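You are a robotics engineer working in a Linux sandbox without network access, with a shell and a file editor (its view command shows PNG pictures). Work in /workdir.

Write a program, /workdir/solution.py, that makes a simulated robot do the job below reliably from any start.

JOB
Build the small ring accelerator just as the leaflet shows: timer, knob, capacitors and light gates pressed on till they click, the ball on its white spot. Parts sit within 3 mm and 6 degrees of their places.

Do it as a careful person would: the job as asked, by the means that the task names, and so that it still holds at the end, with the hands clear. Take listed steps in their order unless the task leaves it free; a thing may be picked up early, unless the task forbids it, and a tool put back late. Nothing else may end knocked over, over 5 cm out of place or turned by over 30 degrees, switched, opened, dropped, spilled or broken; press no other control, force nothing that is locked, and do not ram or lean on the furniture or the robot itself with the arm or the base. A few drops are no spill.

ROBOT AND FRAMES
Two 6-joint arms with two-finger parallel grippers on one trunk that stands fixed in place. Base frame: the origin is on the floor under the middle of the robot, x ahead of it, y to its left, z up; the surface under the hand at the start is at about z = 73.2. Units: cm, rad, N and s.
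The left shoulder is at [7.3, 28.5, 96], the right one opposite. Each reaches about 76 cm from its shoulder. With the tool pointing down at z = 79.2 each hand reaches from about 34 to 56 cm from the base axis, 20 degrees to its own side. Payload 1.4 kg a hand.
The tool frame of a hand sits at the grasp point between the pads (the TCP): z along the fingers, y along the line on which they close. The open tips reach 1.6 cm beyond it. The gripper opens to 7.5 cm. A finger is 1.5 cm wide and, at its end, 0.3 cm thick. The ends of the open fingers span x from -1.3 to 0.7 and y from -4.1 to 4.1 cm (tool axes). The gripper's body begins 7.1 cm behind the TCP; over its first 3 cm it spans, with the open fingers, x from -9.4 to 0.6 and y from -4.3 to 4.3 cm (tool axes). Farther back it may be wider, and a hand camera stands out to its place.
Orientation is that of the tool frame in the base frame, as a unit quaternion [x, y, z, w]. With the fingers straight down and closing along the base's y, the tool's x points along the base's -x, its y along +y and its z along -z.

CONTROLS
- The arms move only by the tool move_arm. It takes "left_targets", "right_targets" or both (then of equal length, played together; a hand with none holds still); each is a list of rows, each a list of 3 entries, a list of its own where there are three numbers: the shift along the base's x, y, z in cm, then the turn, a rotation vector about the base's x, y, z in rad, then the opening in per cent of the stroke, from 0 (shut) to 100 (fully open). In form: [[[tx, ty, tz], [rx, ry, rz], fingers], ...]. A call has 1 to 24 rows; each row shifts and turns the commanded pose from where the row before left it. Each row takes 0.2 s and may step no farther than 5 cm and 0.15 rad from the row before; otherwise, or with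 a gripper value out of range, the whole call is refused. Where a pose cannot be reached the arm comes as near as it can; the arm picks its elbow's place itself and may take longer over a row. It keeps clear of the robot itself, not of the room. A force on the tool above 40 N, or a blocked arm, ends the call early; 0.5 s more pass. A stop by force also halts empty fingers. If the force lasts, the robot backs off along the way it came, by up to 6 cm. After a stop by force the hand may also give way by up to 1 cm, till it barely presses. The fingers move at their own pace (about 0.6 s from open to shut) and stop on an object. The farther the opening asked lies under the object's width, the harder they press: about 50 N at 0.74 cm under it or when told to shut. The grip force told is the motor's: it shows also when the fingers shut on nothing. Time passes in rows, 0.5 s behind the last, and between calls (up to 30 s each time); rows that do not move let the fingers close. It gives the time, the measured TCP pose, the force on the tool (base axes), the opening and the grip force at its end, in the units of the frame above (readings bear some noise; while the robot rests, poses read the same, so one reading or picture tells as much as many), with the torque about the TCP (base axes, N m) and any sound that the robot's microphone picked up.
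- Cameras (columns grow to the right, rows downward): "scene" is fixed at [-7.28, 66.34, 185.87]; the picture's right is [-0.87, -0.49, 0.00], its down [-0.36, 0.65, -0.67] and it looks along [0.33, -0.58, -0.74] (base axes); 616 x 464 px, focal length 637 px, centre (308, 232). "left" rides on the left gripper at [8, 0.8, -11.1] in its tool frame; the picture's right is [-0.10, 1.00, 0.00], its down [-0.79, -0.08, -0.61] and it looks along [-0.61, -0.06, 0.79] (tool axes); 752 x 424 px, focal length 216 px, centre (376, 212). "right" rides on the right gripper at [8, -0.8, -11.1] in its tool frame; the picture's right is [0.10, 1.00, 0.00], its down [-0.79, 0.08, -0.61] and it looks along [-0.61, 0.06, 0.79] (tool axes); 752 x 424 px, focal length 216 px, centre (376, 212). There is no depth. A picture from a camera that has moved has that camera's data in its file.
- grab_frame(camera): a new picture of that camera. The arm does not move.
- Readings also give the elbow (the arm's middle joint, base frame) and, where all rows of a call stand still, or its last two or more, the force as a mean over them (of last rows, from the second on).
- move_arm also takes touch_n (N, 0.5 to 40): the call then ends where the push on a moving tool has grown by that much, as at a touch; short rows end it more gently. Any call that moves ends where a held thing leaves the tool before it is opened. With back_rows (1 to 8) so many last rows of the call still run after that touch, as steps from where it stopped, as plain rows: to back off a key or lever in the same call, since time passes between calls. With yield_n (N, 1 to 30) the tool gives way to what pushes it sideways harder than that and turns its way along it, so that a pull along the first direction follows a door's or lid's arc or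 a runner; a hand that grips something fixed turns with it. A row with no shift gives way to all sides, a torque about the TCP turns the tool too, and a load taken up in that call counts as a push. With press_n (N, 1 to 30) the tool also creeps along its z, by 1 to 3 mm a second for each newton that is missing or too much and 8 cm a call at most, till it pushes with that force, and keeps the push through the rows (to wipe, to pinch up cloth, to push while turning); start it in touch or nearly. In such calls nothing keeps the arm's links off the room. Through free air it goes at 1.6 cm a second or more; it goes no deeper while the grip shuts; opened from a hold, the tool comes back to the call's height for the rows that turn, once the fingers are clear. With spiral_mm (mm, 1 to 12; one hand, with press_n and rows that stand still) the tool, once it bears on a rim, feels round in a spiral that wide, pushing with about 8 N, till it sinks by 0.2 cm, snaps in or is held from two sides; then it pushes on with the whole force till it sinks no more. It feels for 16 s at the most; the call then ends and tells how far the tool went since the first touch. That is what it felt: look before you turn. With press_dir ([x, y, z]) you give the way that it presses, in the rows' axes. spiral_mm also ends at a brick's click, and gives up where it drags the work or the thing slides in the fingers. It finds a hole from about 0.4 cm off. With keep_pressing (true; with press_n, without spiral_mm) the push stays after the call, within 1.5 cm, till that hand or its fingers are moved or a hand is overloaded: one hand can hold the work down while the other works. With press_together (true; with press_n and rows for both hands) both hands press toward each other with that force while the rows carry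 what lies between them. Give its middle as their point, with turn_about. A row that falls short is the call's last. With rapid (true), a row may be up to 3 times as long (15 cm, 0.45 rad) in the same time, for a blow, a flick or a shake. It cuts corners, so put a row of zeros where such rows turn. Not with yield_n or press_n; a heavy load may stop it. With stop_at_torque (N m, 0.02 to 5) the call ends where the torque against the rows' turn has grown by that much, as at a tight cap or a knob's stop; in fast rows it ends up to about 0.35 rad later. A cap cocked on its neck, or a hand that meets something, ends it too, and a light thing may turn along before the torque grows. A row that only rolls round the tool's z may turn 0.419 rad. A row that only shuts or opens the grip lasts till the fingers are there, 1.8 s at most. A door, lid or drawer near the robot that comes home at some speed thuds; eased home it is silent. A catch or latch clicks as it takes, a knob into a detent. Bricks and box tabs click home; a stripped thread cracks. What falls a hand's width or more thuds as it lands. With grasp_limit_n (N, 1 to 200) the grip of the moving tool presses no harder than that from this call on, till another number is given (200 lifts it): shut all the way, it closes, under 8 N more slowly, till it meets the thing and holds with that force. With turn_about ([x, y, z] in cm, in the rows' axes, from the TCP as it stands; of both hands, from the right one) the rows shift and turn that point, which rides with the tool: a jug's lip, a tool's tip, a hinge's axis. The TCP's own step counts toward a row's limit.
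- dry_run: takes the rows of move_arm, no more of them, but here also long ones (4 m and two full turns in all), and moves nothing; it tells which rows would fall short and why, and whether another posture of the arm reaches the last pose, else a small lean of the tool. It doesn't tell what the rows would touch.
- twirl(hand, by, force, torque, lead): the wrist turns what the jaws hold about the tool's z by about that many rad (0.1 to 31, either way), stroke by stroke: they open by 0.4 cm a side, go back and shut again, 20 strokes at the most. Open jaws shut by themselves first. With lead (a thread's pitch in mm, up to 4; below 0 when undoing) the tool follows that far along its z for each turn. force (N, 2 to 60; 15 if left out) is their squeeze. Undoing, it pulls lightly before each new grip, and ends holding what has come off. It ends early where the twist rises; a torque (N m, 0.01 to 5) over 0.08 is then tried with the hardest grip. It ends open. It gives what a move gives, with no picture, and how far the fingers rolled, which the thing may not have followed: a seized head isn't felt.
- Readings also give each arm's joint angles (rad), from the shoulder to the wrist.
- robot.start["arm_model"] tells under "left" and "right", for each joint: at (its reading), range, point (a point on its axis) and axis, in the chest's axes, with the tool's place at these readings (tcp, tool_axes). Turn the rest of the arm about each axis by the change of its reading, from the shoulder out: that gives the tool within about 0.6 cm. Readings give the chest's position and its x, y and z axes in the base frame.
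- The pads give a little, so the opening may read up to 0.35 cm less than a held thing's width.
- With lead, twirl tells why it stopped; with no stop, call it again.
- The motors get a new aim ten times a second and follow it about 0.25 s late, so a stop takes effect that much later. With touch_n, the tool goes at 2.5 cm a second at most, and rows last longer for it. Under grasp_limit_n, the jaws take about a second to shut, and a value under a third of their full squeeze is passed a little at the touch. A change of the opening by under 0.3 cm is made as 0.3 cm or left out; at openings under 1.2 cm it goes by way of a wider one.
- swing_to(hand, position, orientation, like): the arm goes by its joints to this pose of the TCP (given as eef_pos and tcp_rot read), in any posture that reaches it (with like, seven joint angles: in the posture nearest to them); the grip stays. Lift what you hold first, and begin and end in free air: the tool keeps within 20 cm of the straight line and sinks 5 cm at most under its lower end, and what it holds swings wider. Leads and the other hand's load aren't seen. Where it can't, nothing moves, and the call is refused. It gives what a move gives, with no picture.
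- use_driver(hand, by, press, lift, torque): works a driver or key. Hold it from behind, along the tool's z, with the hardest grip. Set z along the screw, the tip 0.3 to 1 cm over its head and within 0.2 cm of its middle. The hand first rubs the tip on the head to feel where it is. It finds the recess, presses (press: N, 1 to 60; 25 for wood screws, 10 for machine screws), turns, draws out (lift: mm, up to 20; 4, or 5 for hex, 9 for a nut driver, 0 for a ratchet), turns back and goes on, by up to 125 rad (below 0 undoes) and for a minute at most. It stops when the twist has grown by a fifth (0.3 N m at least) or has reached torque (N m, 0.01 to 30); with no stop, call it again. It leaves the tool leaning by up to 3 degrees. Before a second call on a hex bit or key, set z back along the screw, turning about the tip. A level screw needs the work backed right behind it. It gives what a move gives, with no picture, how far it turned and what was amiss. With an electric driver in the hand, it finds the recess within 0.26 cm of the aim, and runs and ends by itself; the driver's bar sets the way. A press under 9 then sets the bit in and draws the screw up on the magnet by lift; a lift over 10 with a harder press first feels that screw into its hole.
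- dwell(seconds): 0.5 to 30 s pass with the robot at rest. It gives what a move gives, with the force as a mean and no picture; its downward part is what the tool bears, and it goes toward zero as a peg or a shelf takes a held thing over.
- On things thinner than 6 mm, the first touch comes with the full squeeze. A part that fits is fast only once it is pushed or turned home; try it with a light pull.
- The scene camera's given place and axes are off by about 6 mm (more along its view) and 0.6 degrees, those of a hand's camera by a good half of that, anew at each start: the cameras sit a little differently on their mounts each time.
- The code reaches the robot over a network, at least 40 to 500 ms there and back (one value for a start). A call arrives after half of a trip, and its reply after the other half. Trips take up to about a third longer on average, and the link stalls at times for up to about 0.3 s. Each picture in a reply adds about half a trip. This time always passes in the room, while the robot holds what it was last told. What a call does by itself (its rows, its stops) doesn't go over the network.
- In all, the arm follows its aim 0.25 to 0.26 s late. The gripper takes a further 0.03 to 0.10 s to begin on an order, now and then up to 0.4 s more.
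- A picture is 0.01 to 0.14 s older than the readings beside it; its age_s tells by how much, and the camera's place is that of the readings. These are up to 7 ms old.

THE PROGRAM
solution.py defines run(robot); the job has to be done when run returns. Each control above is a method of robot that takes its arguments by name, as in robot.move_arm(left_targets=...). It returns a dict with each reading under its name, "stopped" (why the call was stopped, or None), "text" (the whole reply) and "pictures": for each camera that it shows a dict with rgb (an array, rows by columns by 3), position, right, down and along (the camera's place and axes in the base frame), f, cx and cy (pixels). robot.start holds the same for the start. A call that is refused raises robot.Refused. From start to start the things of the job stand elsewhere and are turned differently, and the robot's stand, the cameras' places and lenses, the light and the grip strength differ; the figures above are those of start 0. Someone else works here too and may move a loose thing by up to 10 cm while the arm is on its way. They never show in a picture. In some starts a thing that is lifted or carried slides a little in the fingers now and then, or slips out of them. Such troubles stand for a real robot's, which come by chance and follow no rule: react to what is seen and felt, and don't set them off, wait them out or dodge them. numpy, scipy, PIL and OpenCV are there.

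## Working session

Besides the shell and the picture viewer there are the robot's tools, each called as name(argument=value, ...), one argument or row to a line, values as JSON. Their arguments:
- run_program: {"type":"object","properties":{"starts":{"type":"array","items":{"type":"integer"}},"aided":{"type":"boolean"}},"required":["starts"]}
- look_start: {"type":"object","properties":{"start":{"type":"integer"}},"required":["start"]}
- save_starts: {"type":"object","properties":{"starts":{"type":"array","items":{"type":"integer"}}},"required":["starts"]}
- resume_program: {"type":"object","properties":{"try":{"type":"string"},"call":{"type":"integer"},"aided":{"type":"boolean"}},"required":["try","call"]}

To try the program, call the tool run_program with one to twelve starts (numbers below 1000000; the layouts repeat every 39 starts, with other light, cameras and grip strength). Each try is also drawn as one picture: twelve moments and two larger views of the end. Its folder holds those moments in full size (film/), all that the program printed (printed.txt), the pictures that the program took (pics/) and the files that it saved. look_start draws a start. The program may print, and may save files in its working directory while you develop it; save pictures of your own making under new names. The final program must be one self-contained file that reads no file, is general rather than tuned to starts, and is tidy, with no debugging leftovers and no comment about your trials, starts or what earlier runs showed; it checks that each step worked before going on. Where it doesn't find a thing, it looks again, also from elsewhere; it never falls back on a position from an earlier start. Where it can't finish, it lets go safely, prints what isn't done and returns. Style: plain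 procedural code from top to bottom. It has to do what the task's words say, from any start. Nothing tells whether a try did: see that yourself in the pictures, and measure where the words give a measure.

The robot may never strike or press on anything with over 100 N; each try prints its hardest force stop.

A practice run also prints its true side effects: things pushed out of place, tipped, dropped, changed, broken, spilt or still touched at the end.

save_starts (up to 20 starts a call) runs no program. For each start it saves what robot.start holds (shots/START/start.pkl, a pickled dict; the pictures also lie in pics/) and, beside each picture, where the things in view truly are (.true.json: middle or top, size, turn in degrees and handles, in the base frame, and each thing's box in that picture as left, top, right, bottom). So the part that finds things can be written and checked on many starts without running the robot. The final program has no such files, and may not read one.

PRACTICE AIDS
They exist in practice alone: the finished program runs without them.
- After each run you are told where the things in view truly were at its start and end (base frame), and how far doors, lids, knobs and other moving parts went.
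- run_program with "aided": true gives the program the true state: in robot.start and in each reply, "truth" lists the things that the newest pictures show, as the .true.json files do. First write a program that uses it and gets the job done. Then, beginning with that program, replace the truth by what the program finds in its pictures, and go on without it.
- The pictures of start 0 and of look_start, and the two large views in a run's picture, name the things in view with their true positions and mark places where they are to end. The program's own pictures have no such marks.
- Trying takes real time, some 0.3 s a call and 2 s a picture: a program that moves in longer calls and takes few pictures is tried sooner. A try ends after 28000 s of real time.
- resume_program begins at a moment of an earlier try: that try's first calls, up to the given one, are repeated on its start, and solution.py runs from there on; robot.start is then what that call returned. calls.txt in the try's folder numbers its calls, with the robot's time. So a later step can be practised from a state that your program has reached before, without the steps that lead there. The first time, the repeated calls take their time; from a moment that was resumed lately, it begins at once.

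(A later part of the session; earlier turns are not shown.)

View /workdir/v/b.png

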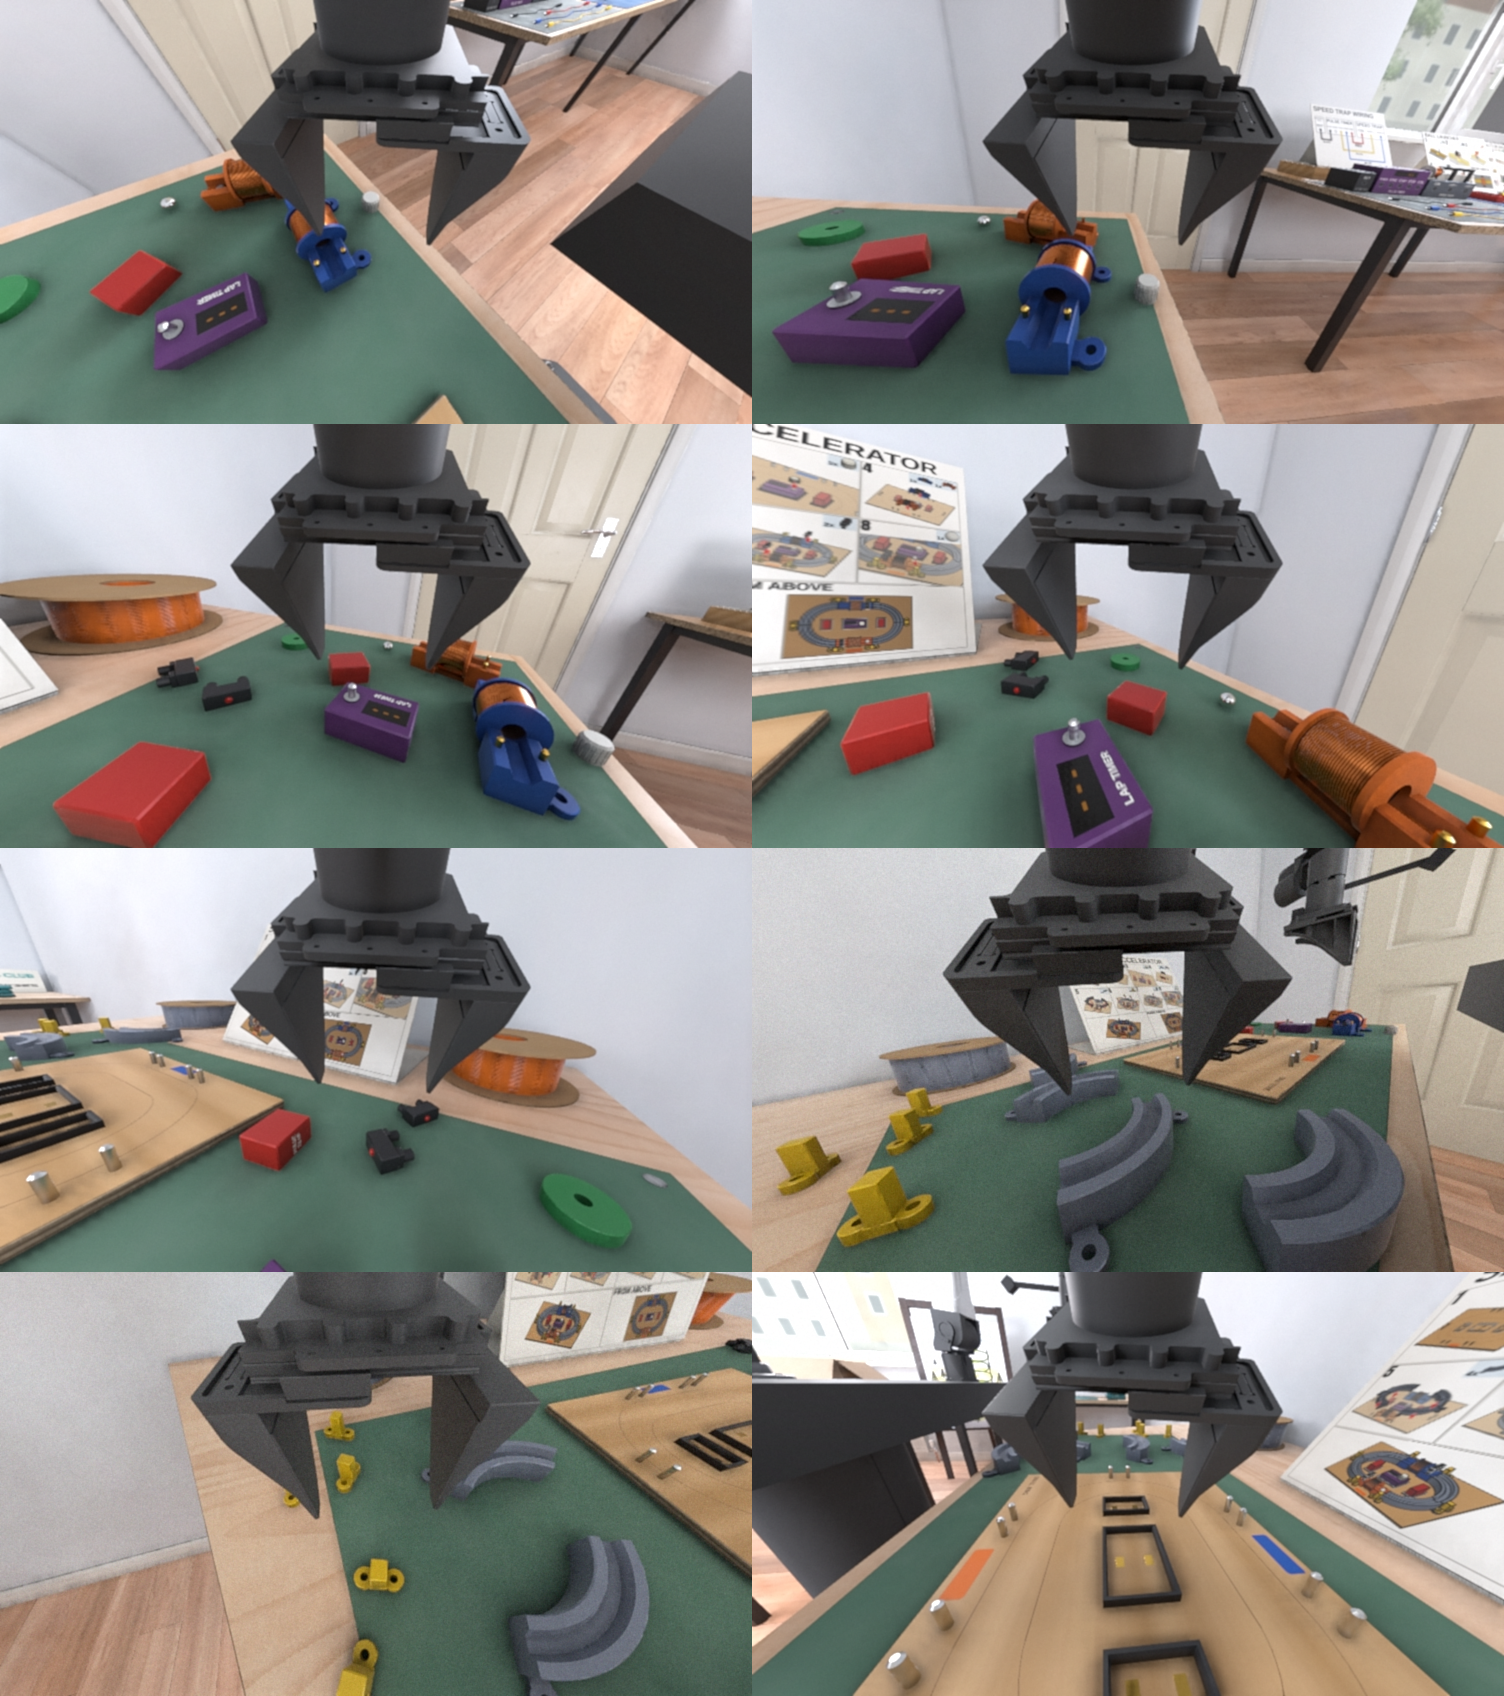

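View /workdir/v/a.png

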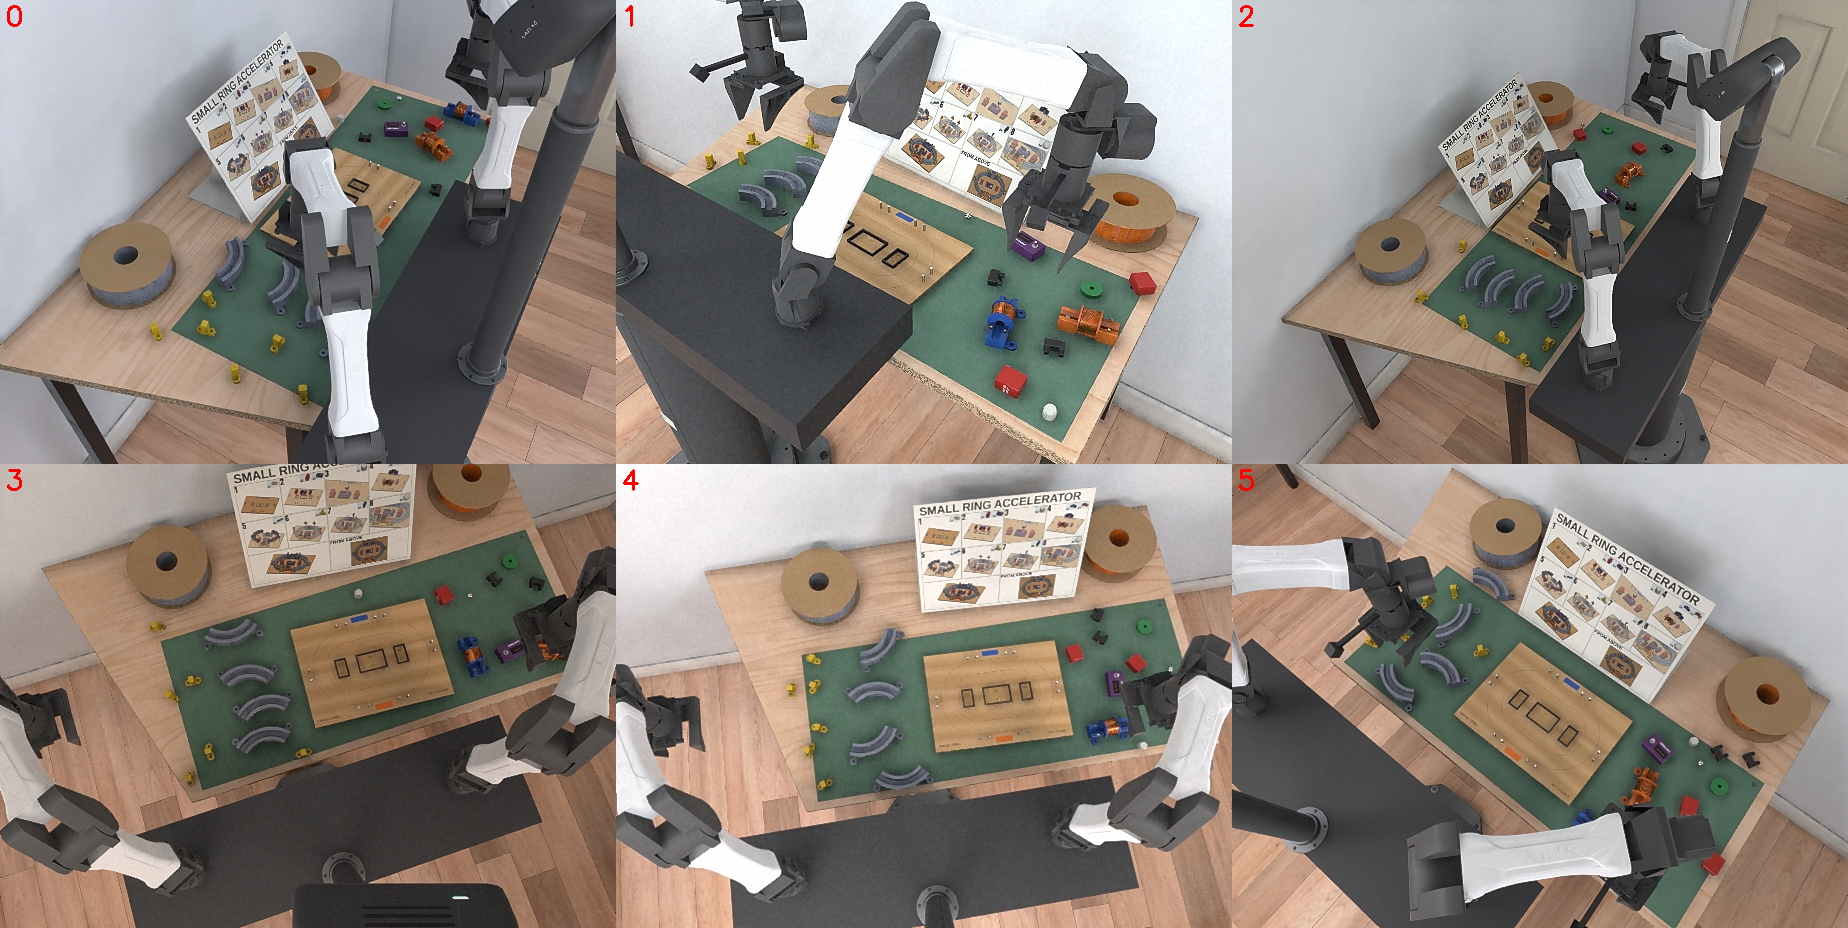

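```bash
cd /workdir; cat dev/e1.py; head -c 1500 runs/006_start4/calls.txt; echo; sed -n 1,60p runs/006_start4/printed.txt | cut -c1-170
```

```text
def show(r,h,t=''):
    print(t,r['time_s'],r[h+'_eef_pos'],r[h+'_tcp_rot'],'F',r[h+'_ft_force'],r[h+'_opening'],r[h+'_finger_force'],r['stopped'],[l for l in r['text'].split('\n') if not l.startswith(('left','right_','chest','time','right joints'))])
def run(robot):
    x=X(robot); h='right'
    def step(d,w=(0,0,0),n=1,still=0,t='',**kw):
        r=robot.move_arm(right_targets=[[list(d),list(w),x.g[h]]]*n+[[[0,0,0],[0,0,0],x.g[h]]]*still,**kw); x.last=r; x.keep('move',r); show(r,h,t); return r
    mv(x,h,[30,-45,95],tool(0))
    mv(x,h,[36,-22,80],tool(0.2,0.0))
    for i in range(3): show(robot.dwell(seconds=0.5),h,'dwell')
    for g in (100,75,50,25,0):
        x.g[h]=g; step((0,0,0),still=2); x.pic(h,'open')
    for d in ((.1,0,0),(-.1,0,0),(0,.1,0),(0,-.1,0),(0,0,.1),(0,0,-.1)):
        for i in range(7): step(d,t=str(d))
    for w in ((0,0,.005),(0,0,-.005),(0,.005,0),(0,-.005,0)):
        for i in range(5): step((0,0,0),w,t=str(w))
    mv(x,h,[35.5,-23.5,79],tool(0.2,0.0))
    for tn in (2,4,8):
        r=step((0,0,-.5),n=12,touch_n=tn,t='touch%d'%tn); print(r['text']); x.pic(h,'touch')
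        show(robot.dwell(seconds=0.5),h,'dwell')
        step((0,0,1.5),n=2,t='up')
    r=step((0,0,-.5),n=12,touch_n=4,t='touch')
    r=step((0,0,0),n=5,press_n=10,t='press'); print(r['text'])
    show(robot.dwell(seconds=0.5),h,'dwell')
    r=step((0,0,0),n=5,press_n=25,t='press')
    show(robot.dwell(seconds=0.5),h,'dwell')
    step((0,0,1.5),n=3,t='up')
    x.g[h]=60
    mv(x,'left',[36,18,92],tool(-1.3,0.6))
    for yaw in (0.6,-0.6,1.57,2.3):
        mv(x,h,[40,-3,84],tool(yaw,0.0),still=2); x.pic('left','grip')
    mv(x,h,[40,-3,88],tool(0.6,0.8),still=2); x.pic('left','grip')
    x.save()
1 1.0 s move_arm
2 3.1 s move_arm
3 4.2 s dwell
4 5.2 s dwell
5 6.3 s dwell
6 7.5 s move_arm
7 7.5 s grab_frame
8 8.9 s move_arm
9 9.0 s grab_frame
10 10.4 s move_arm
11 10.4 s grab_frame
12 11.8 s move_arm
13 11.9 s grab_frame
14 13.3 s move_arm
15 13.3 s grab_frame
16 14.1 s move_arm
17 14.9 s move_arm
18 15.7 s move_arm
19 16.5 s move_arm
20 17.3 s move_arm
21 18.0 s move_arm
22 18.8 s move_arm
23 19.6 s move_arm
24 20.3 s move_arm
25 21.1 s move_arm
26 21.8 s move_arm
27 22.6 s move_arm
28 23.4 s move_arm
29 24.1 s move_arm
30 24.9 s move_arm
31 25.7 s move_arm
32 26.4 s move_arm
33 27.2 s move_arm
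34 27.9 s move_arm
35 28.7 s move_arm
36 29.5 s move_arm
37 30.2 s move_arm
38 31.0 s move_arm
39 31.8 s move_arm
40 32.5 s move_arm
41 33.3 s move_arm
42 34.1 s move_arm
43 34.8 s move_arm
44 35.6 s move_arm
45 36.4 s move_arm
46 37.1 s move_arm
47 37.9 s move_arm
48 38.6 s move_arm
49 39.4 s move_arm
50 40.2 s move_arm
51 40.9 s move_arm
52 41.7 s move_arm
53 42.5 s move_arm
54 43.2 s move_arm
55 44.0 s move_arm
56 44.8 s move_arm
57 45.5 s move_arm
58 46.3 s move_arm
59 47.0 s move_arm
60 47.8 s move_arm
61 48.6 s move_arm
62 49.3 s move_arm
63 50.1 s move_arm
64 50.9 s move_arm
65 51.6 s move_arm
66 52.4 s move_arm
67 53.2 s move_arm
68 53.9 s move_arm
69 54.7 s move_arm
70 55.5 s move_arm
71 56.2 s move_arm
72 57.0 s move_arm
73 57.7 s move_arm
74 58.5 s move_arm
75 59.3 s move_arm
76 60.0 s move_arm
77 60.8 s move_arm
78 61.6 s move_arm
79 62.8 s move_arm
80 62.9 s grab_f
mv right [ 30 -45  95] err [ 0.03 -0.1  -0.11] [-0.344 -0.115  0.115] F [-2.4, 0.8, -0.6] None []
mv right [ 36 -22  80] err [ 0.06 -0.05  0.25] [ 0.456  0.046 -0.209] F [2.6, 1.6, -0.5] None []
dwell 4.2 [36.0, -21.98, 80.23] [-0.099, 0.995, 0.004, 0.001] F [0.2, -0.7, 0.3] 7.49 0.0 None []
dwell 5.2 [36.0, -21.98, 80.22] [-0.099, 0.995, 0.004, 0.001] F [0.0, -0.5, 0.2] 7.49 0.1 None []
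dwell 6.3 [35.99, -21.98, 80.22] [-0.099, 0.995, 0.003, 0.0] F [0.0, 0.4, 0.7] 7.49 0.0 None []
 7.5 [35.99, -21.98, 80.22] [-0.099, 0.995, 0.003, 0.0] F [0.2, 0.6, -0.2] 7.49 0.1 None []
 8.9 [35.99, -21.98, 80.23] [-0.099, 0.995, 0.004, 0.0] F [1.1, -0.4, -0.1] 5.59 0.0 None []
 10.4 [35.99, -21.99, 80.23] [-0.099, 0.995, 0.004, 0.0] F [-0.3, 0.2, 0.5] 3.8 0.2 None []
 11.8 [35.99, -21.99, 80.23] [-0.099, 0.995, 0.004, 0.0] F [-0.7, -0.1, -0.2] 1.9 0.1 None []
 13.3 [35.99, -21.99, 80.23] [-0.099, 0.995, 0.004, 0.0] F [0.5, -0.3, -0.3] 0.0 44.5 None []
(0.1, 0, 0) 14.1 [35.97, -21.9, 80.22] [-0.1, 0.995, 0.004, 0.0] F [0.5, 0.8, -1.5] 0.0 44.4 None []
(0.1, 0, 0) 14.9 [36.01, -21.96, 80.14] [-0.099, 0.995, 0.004, 0.0] F [-0.6, -0.2, -0.1] 0.0 44.1 None []
(0.1, 0, 0) 15.7 [36.2, -21.92, 80.13] [-0.099, 0.995, 0.004, 0.0] F [-0.8, -0.5, 0.2] 0.0 43.8 None []
(0.1, 0, 0) 16.5 [36.26, -21.95, 80.12] [-0.098, 0.995, 0.004, 0.0] F [-1.9, -1.1, -0.1] 0.0 44.0 None []
(0.1, 0, 0) 17.3 [36.36, -21.89, 80.17] [-0.099, 0.995, 0.005, 0.001] F [-1.4, 0.3, 0.0] 0.0 44.2 None []
(0.1, 0, 0) 18.0 [36.42, -21.9, 80.15] [-0.098, 0.995, 0.005, 0.001] F [-0.2, -0.9, -0.3] 0.0 44.2 None []
(0.1, 0, 0) 18.8 [36.59, -21.86, 80.22] [-0.098, 0.995, 0.005, 0.002] F [-0.7, -0.1, 0.5] 0.0 43.8 None []
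(-0.1, 0, 0) 19.6 [36.61, -21.86, 80.22] [-0.098, 0.995, 0.005, 0.002] F [-1.6, 0.1, -0.1] 0.0 44.0 None []
(-0.1, 0, 0) 20.3 [36.6, -21.83, 80.22] [-0.099, 0.995, 0.005, 0.002] F [-0.3, 0.2, 0.2] 0.0 43.6 None []
(-0.1, 0, 0) 21.1 [36.6, -21.85, 80.22] [-0.099, 0.995, 0.005, 0.002] F [0.9, 0.0, -0.3] 0.0 43.8 None []
(-0.1, 0, 0) 21.8 [36.47, -21.86, 80.14] [-0.099, 0.995, 0.004, 0.0] F [0.1, 0.7, 0.0] 0.0 43.5 None []
(-0.1, 0, 0) 22.6 [36.27, -22.01, 79.99] [-0.098, 0.995, 0.004, -0.001] F [1.0, 1.1, -0.3] 0.0 43.8 None []
(-0.1, 0, 0) 23.4 [36.1, -21.97, 79.89] [-0.099, 0.995, 0.003, -0.002] F [0.6, 0.9, 0.7] 0.0 44.0 None []
(-0.1, 0, 0) 24.1 [36.05, -21.9, 79.91] [-0.099, 0.995, 0.004, -0.002] F [3.2, 0.8, -1.0] 0.0 43.7 None []
(0, 0.1, 0) 24.9 [36.06, -21.87, 79.94] [-0.099, 0.995, 0.004, -0.002] F [0.2, -0.1, -0.5] 0.0 43.8 None []
(0, 0.1, 0) 25.7 [35.94, -21.86, 79.93] [-0.099, 0.995, 0.003, -0.003] F [-2.0, -1.4, 0.4] 0.0 43.9 None []
(0, 0.1, 0) 26.4 [35.92, -21.75, 79.99] [-0.099, 0.995, 0.004, -0.002] F [-0.5, -0.9, -0.4] 0.0 43.6 None []
(0, 0.1, 0) 27.2 [35.96, -21.56, 80.04] [-0.099, 0.995, 0.004, -0.002] F [0.0, 0.4, -0.6] 0.0 43.4 None []
(0, 0.1, 0) 27.9 [35.96, -21.54, 80.04] [-0.099, 0.995, 0.004, -0.002] F [-1.0, -0.5, -0.5] 0.0 43.5 None []
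(0, 0.1, 0) 28.7 [35.87, -21.38, 80.05] [-0.099, 0.995, 0.004, -0.002] F [-1.5, -0.9, 0.5] 0.0 43.1 None []
(0, 0.1, 0) 29.5 [35.9, -21.33, 80.05] [-0.099, 0.995, 0.004, -0.001] F [1.1, 0.1, -0.8] 0.0 43.8 None []
(0, -0.1, 0) 30.2 [35.89, -21.37, 80.04] [-0.099, 0.995, 0.004, -0.002] F [-1.6, 0.5, -0.3] 0.0 44.1 None []
(0, -0.1, 0) 31.0 [35.93, -21.38, 80.03] [-0.098, 0.995, 0.004, -0.001] F [0.0, 0.5, -0.2] 0.0 43.7 None []
(0, -0.1, 0) 31.8 [35.93, -21.38, 80.03] [-0.098, 0.995, 0.004, -0.001] F [-0.1, 0.0, 0.3] 0.0 43.7 None []
(0, -0.1, 0) 32.5 [35.97, -21.45, 80.03] [-0.099, 0.995, 0.004, -0.001] F [-0.2, -0.3, 0.2] 0.0 43.2 None []
(0, -0.1, 0) 33.3 [35.97, -21.58, 80.01] [-0.099, 0.995, 0.004, -0.001] F [-0.3, 0.0, -0.1] 0.0 43.8 None []
(0, -0.1, 0) 34.1 [35.89, -21.79, 79.92] [-0.099, 0.995, 0.004, -0.003] F [-1.6, -0.5, -0.5] 0.0 43.4 None []
(0, -0.1, 0) 34.8 [35.91, -21.78, 80.0] [-0.099, 0.995, 0.004, -0.002] F [0.1, 0.2, -1.4] 0.0 43.5 None []
(0, 0, 0.1) 35.6 [35.9, -21.79, 80.02] [-0.099, 0.995, 0.004, -0.002] F [-0.1, -0.1, -1.0] 0.0 43.7 None []
(0, 0, 0.1) 36.4 [35.9, -21.79, 80.02] [-0.099, 0.995, 0.004, -0.002] F [0.4, -0.3, -0.9] 0.0 43.7 None []
(0, 0, 0.1) 37.1 [35.89, -21.79, 80.24] [-0.099, 0.995, 0.004, 0.0] F [1.4, 1.1, 0.1] 0.0 44.0 None []
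(0, 0, 0.1) 37.9 [35.86, -21.84, 80.27] [-0.099, 0.995, 0.004, -0.001] F [2.3, 0.8, -1.3] 0.0 44.2 None []
(0, 0, 0.1) 38.6 [35.82, -21.93, 80.44] [-0.099, 0.995, 0.003, -0.004] F [-0.6, -0.1, 0.1] 0.0 43.3 None []
(0, 0, 0.1) 39.4 [35.79, -21.89, 80.48] [-0.099, 0.995, 0.003, -0.004] F [0.5, 0.2, 0.1] 0.0 43.6 None []
(0, 0, 0.1) 40.2 [35.76, -21.93, 80.61] [-0.099, 0.995, 0.003, -0.004] F [-0.6, -0.5, -0.8] 0.0 43.8 None []
(0, 0, -0.1) 40.9 [35.77, -21.91, 80.6] [-0.099, 0.995, 0.003, -0.004] F [-0.5, 0.3, -0.6] 0.0 44.0 None []
(0, 0, -0.1) 41.7 [35.92, -21.85, 80.57] [-0.099, 0.995, 0.004, -0.001] F [0.6, 0.5, 0.5] 0.0 43.4 None []
(0, 0, -0.1) 42.5 [35.91, -21.85, 80.57] [-0.099, 0.995, 0.004, -0.001] F [0.2, -0.2, -0.7] 0.0 43.6 None []
(0, 0, -0.1) 43.2 [35.93, -21.84, 80.52] [-0.099, 0.995, 0.004, 0.0] F [-0.6, 0.0, 0.5] 0.0 43.4 None []
(0, 0, -0.1) 44.0 [36.05, -21.79, 80.51] [-0.1, 0.995, 0.005, 0.002] F [-0.1, 0.1, 0.2] 0.0 44.1 None []
(0, 0, -0.1) 44.8 [36.08, -21.82, 80.39] [-0.099, 0.995, 0.005, 0.002] F [0.3, 0.3, 0.4] 0.0 44.1 None []
(0, 0, -0.1) 45.5 [36.0, -21.81, 80.25] [-0.099, 0.995, 0.005, 0.002] F [1.0, -0.2, 0.0] 0.0 43.7 None []
(0, 0, 0.005) 46.3 [35.99, -21.83, 80.26] [-0.099, 0.995, 0.005, 0.002] F [0.5, -0.5, 0.4] 0.0 43.8 None []
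(0, 0, 0.005) 47.0 [36.03, -21.88, 80.11] [-0.101, 0.995, 0.003, -0.001] F [2.3, 1.3, 0.3] 0.0 43.9 None []
(0, 0, 0.005) 47.8 [36.04, -21.89, 80.09] [-0.106, 0.994, 0.003, -0.001] F [-0.1, 0.5, -0.3] 0.0 44.0 None []
(0, 0, 0.005) 48.6 [36.05, -21.87, 80.09] [-0.106, 0.994, 0.003, 0.0] F [0.7, 1.0, -0.9] 0.0 43.8 None []
(0, 0, 0.005) 49.3 [36.02, -21.82, 80.09] [-0.111, 0.994, 0.003, 0.0] F [0.5, 0.8, 0.1] 0.0 43.7 None []
(0, 0, -0.005) 50.1 [36.02, -21.83, 80.09] [-0.111, 0.994, 0.003, 0.0] F [-0.2, -0.8, -0.3] 0.0 43.9 None []
(0, 0, -0.005) 50.9 [35.96, -21.85, 80.06] [-0.107, 0.994, 0.003, -0.001] F [-0.4, -0.5, -0.4] 0.0 43.8 None []
(0, 0, -0.005) 51.6 [35.99, -21.9, 80.1] [-0.104, 0.995, 0.003, -0.002] F [0.5, -0.1, 0.4] 0.0 44.0 None []
```

```bash
cd /workdir; sed -n '72,200p' runs/006_start4/printed.txt | grep -v '^left\|^chest\|^right_\(tcp\|open\|finger\|elbow\|joint\)' | cut -c1-260 | head -90
```

```text
(0, -0.005, 0) 60.8 [35.86, -21.84, 79.98] [-0.101, 0.995, 0.003, -0.005] F [1.0, 0.9, -0.9] 0.0 43.7 None []
mv right [ 35.5 -23.5  79. ] err [ 0.    0.1  -0.02] [ 0.251 -0.205 -0.095] F [0.9, 0.6, 0.6] None []
touch2 62.8 [35.48, -23.43, 78.51] [-0.098, 0.995, 0.002, 0.003] F [-2.1, -0.7, 0.7] 0.0 43.9 stopped in row 3 (right hand): the force on the tool changed by as much as was asked; the commanded pose now lies on the row's line, as far along as the tool got ["st
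time_s: 62.8
right_eef_pos: [35.48, -23.43, 78.51]
right_ft_force: [-2.1, -0.7, 0.7]
right_torque: [-0.01, 0.02, -0.01]
right joints allow a turn about the tool's z of: [2.094, -2.094]
stopped in row 3 (right hand): the force on the tool changed by as much as was asked; the commanded pose now lies on the row's line, as far along as the tool got
dwell 64.0 [35.47, -23.42, 78.52] [-0.098, 0.995, 0.002, 0.003] F [0.6, 1.0, -0.3] 0.0 42.9 None []
up 64.9 [35.5, -23.5, 81.26] [-0.098, 0.995, 0.002, 0.002] F [-1.8, 0.5, -0.3] 0.0 44.1 None []
touch4 68.0 [35.77, -23.4, 75.82] [-0.099, 0.995, 0.002, 0.007] F [0.6, -0.4, 2.0] 0.0 42.9 None []
time_s: 68.0
right_eef_pos: [35.77, -23.4, 75.82]
right_ft_force: [0.6, -0.4, 2.0]
right_torque: [0.04, -0.03, 0.02]
right joints allow a turn about the tool's z of: [2.094, -2.094]
dwell 69.2 [35.77, -23.4, 75.83] [-0.099, 0.995, 0.002, 0.007] F [-1.0, 0.2, 1.0] 0.0 43.9 None []
up 70.1 [35.42, -23.59, 78.35] [-0.098, 0.995, 0.002, 0.002] F [0.1, -0.5, -0.5] 0.0 44.5 None []
touch8 72.6 [35.49, -23.45, 75.85] [-0.099, 0.995, 0.002, 0.004] F [0.2, 0.6, 0.2] 0.0 43.9 stopped in row 9 (right hand): the force on the tool changed by as much as was asked; the commanded pose now lies on the row's line, as far along as the tool got ["stop
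time_s: 72.6
right_eef_pos: [35.49, -23.45, 75.85]
right_ft_force: [0.2, 0.6, 0.2]
right_torque: [0.0, 0.02, -0.01]
right joints allow a turn about the tool's z of: [2.094, -2.094]
stopped in row 9 (right hand): the force on the tool changed by as much as was asked; the commanded pose now lies on the row's line, as far along as the tool got
dwell 73.7 [35.54, -23.46, 75.84] [-0.099, 0.995, 0.0, 0.004] F [-1.0, -0.6, 0.2] 0.0 43.9 None []
up 74.7 [35.51, -23.5, 78.64] [-0.099, 0.995, -0.001, 0.001] F [-0.1, -0.7, -0.6] 0.0 43.5 None []
touch 76.9 [35.7, -23.49, 75.91] [-0.098, 0.995, 0.001, 0.006] F [0.7, 0.6, 0.1] 0.0 43.7 stopped in row 8 (right hand): the force on the tool changed by as much as was asked; the commanded pose now lies on the row's line, as far along as the tool got ["stoppe
press 78.4 [35.71, -23.57, 75.75] [-0.098, 0.995, 0.0, 0.008] F [-1.1, 0.1, 9.0] 0.0 43.7 None []
time_s: 78.4
right_eef_pos: [35.71, -23.57, 75.75]
right_ft_force: [-1.1, 0.1, 9.0]
right_mean force: [-0.31, -0.07, 6.66]
right_torque: [0.01, -0.03, 0.04]
right joints allow a turn about the tool's z of: [2.094, -2.094]
dwell 79.5 [35.7, -23.55, 75.74] [-0.098, 0.995, 0.0, 0.007] F [0.2, 0.7, 8.4] 0.0 43.8 None []
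press 81.1 [35.72, -23.48, 75.57] [-0.098, 0.995, -0.001, -0.001] F [-0.6, -0.5, 21.2] 0.0 43.7 None []
dwell 82.1 [35.72, -23.5, 75.57] [-0.098, 0.995, -0.001, -0.001] F [-0.5, -0.3, 20.3] 0.0 43.7 None []
up 83.3 [35.81, -23.25, 77.13] [-0.098, 0.995, 0.0, 0.005] F [1.5, 0.2, 0.1] 0.0 44.2 None []
mv left [36 18 92] err [ 0.31  0.15 -0.02] [0.122 0.365 0.455] F [1.3, 0.0, 0.7] None []
mv right [40 -3 84] err [-0.14 -0.33  0.45] [ 0.034 -0.109 -0.079] F [-0.8, -1.3, -0.4] None []
mv right [40 -3 84] err [-0.26  0.   -0.69] [0.026 0.472 0.551] F [0.7, 0.9, -0.4] None []
mv right [40 -3 84] err [ 0.14 -0.08  0.31] [ 0.162  0.162 -0.603] F [0.0, 0.4, -0.1] None []
mv right [40 -3 84] err [-0.08  0.06 -0.31] [-0.372  0.292 -0.194] F [0.9, 1.2, 0.0] None []
mv right [40 -3 88] err [0.02 0.16 0.07] [-0.26  -0.121  0.367] F [0.7, 1.6, -0.1] None []
```

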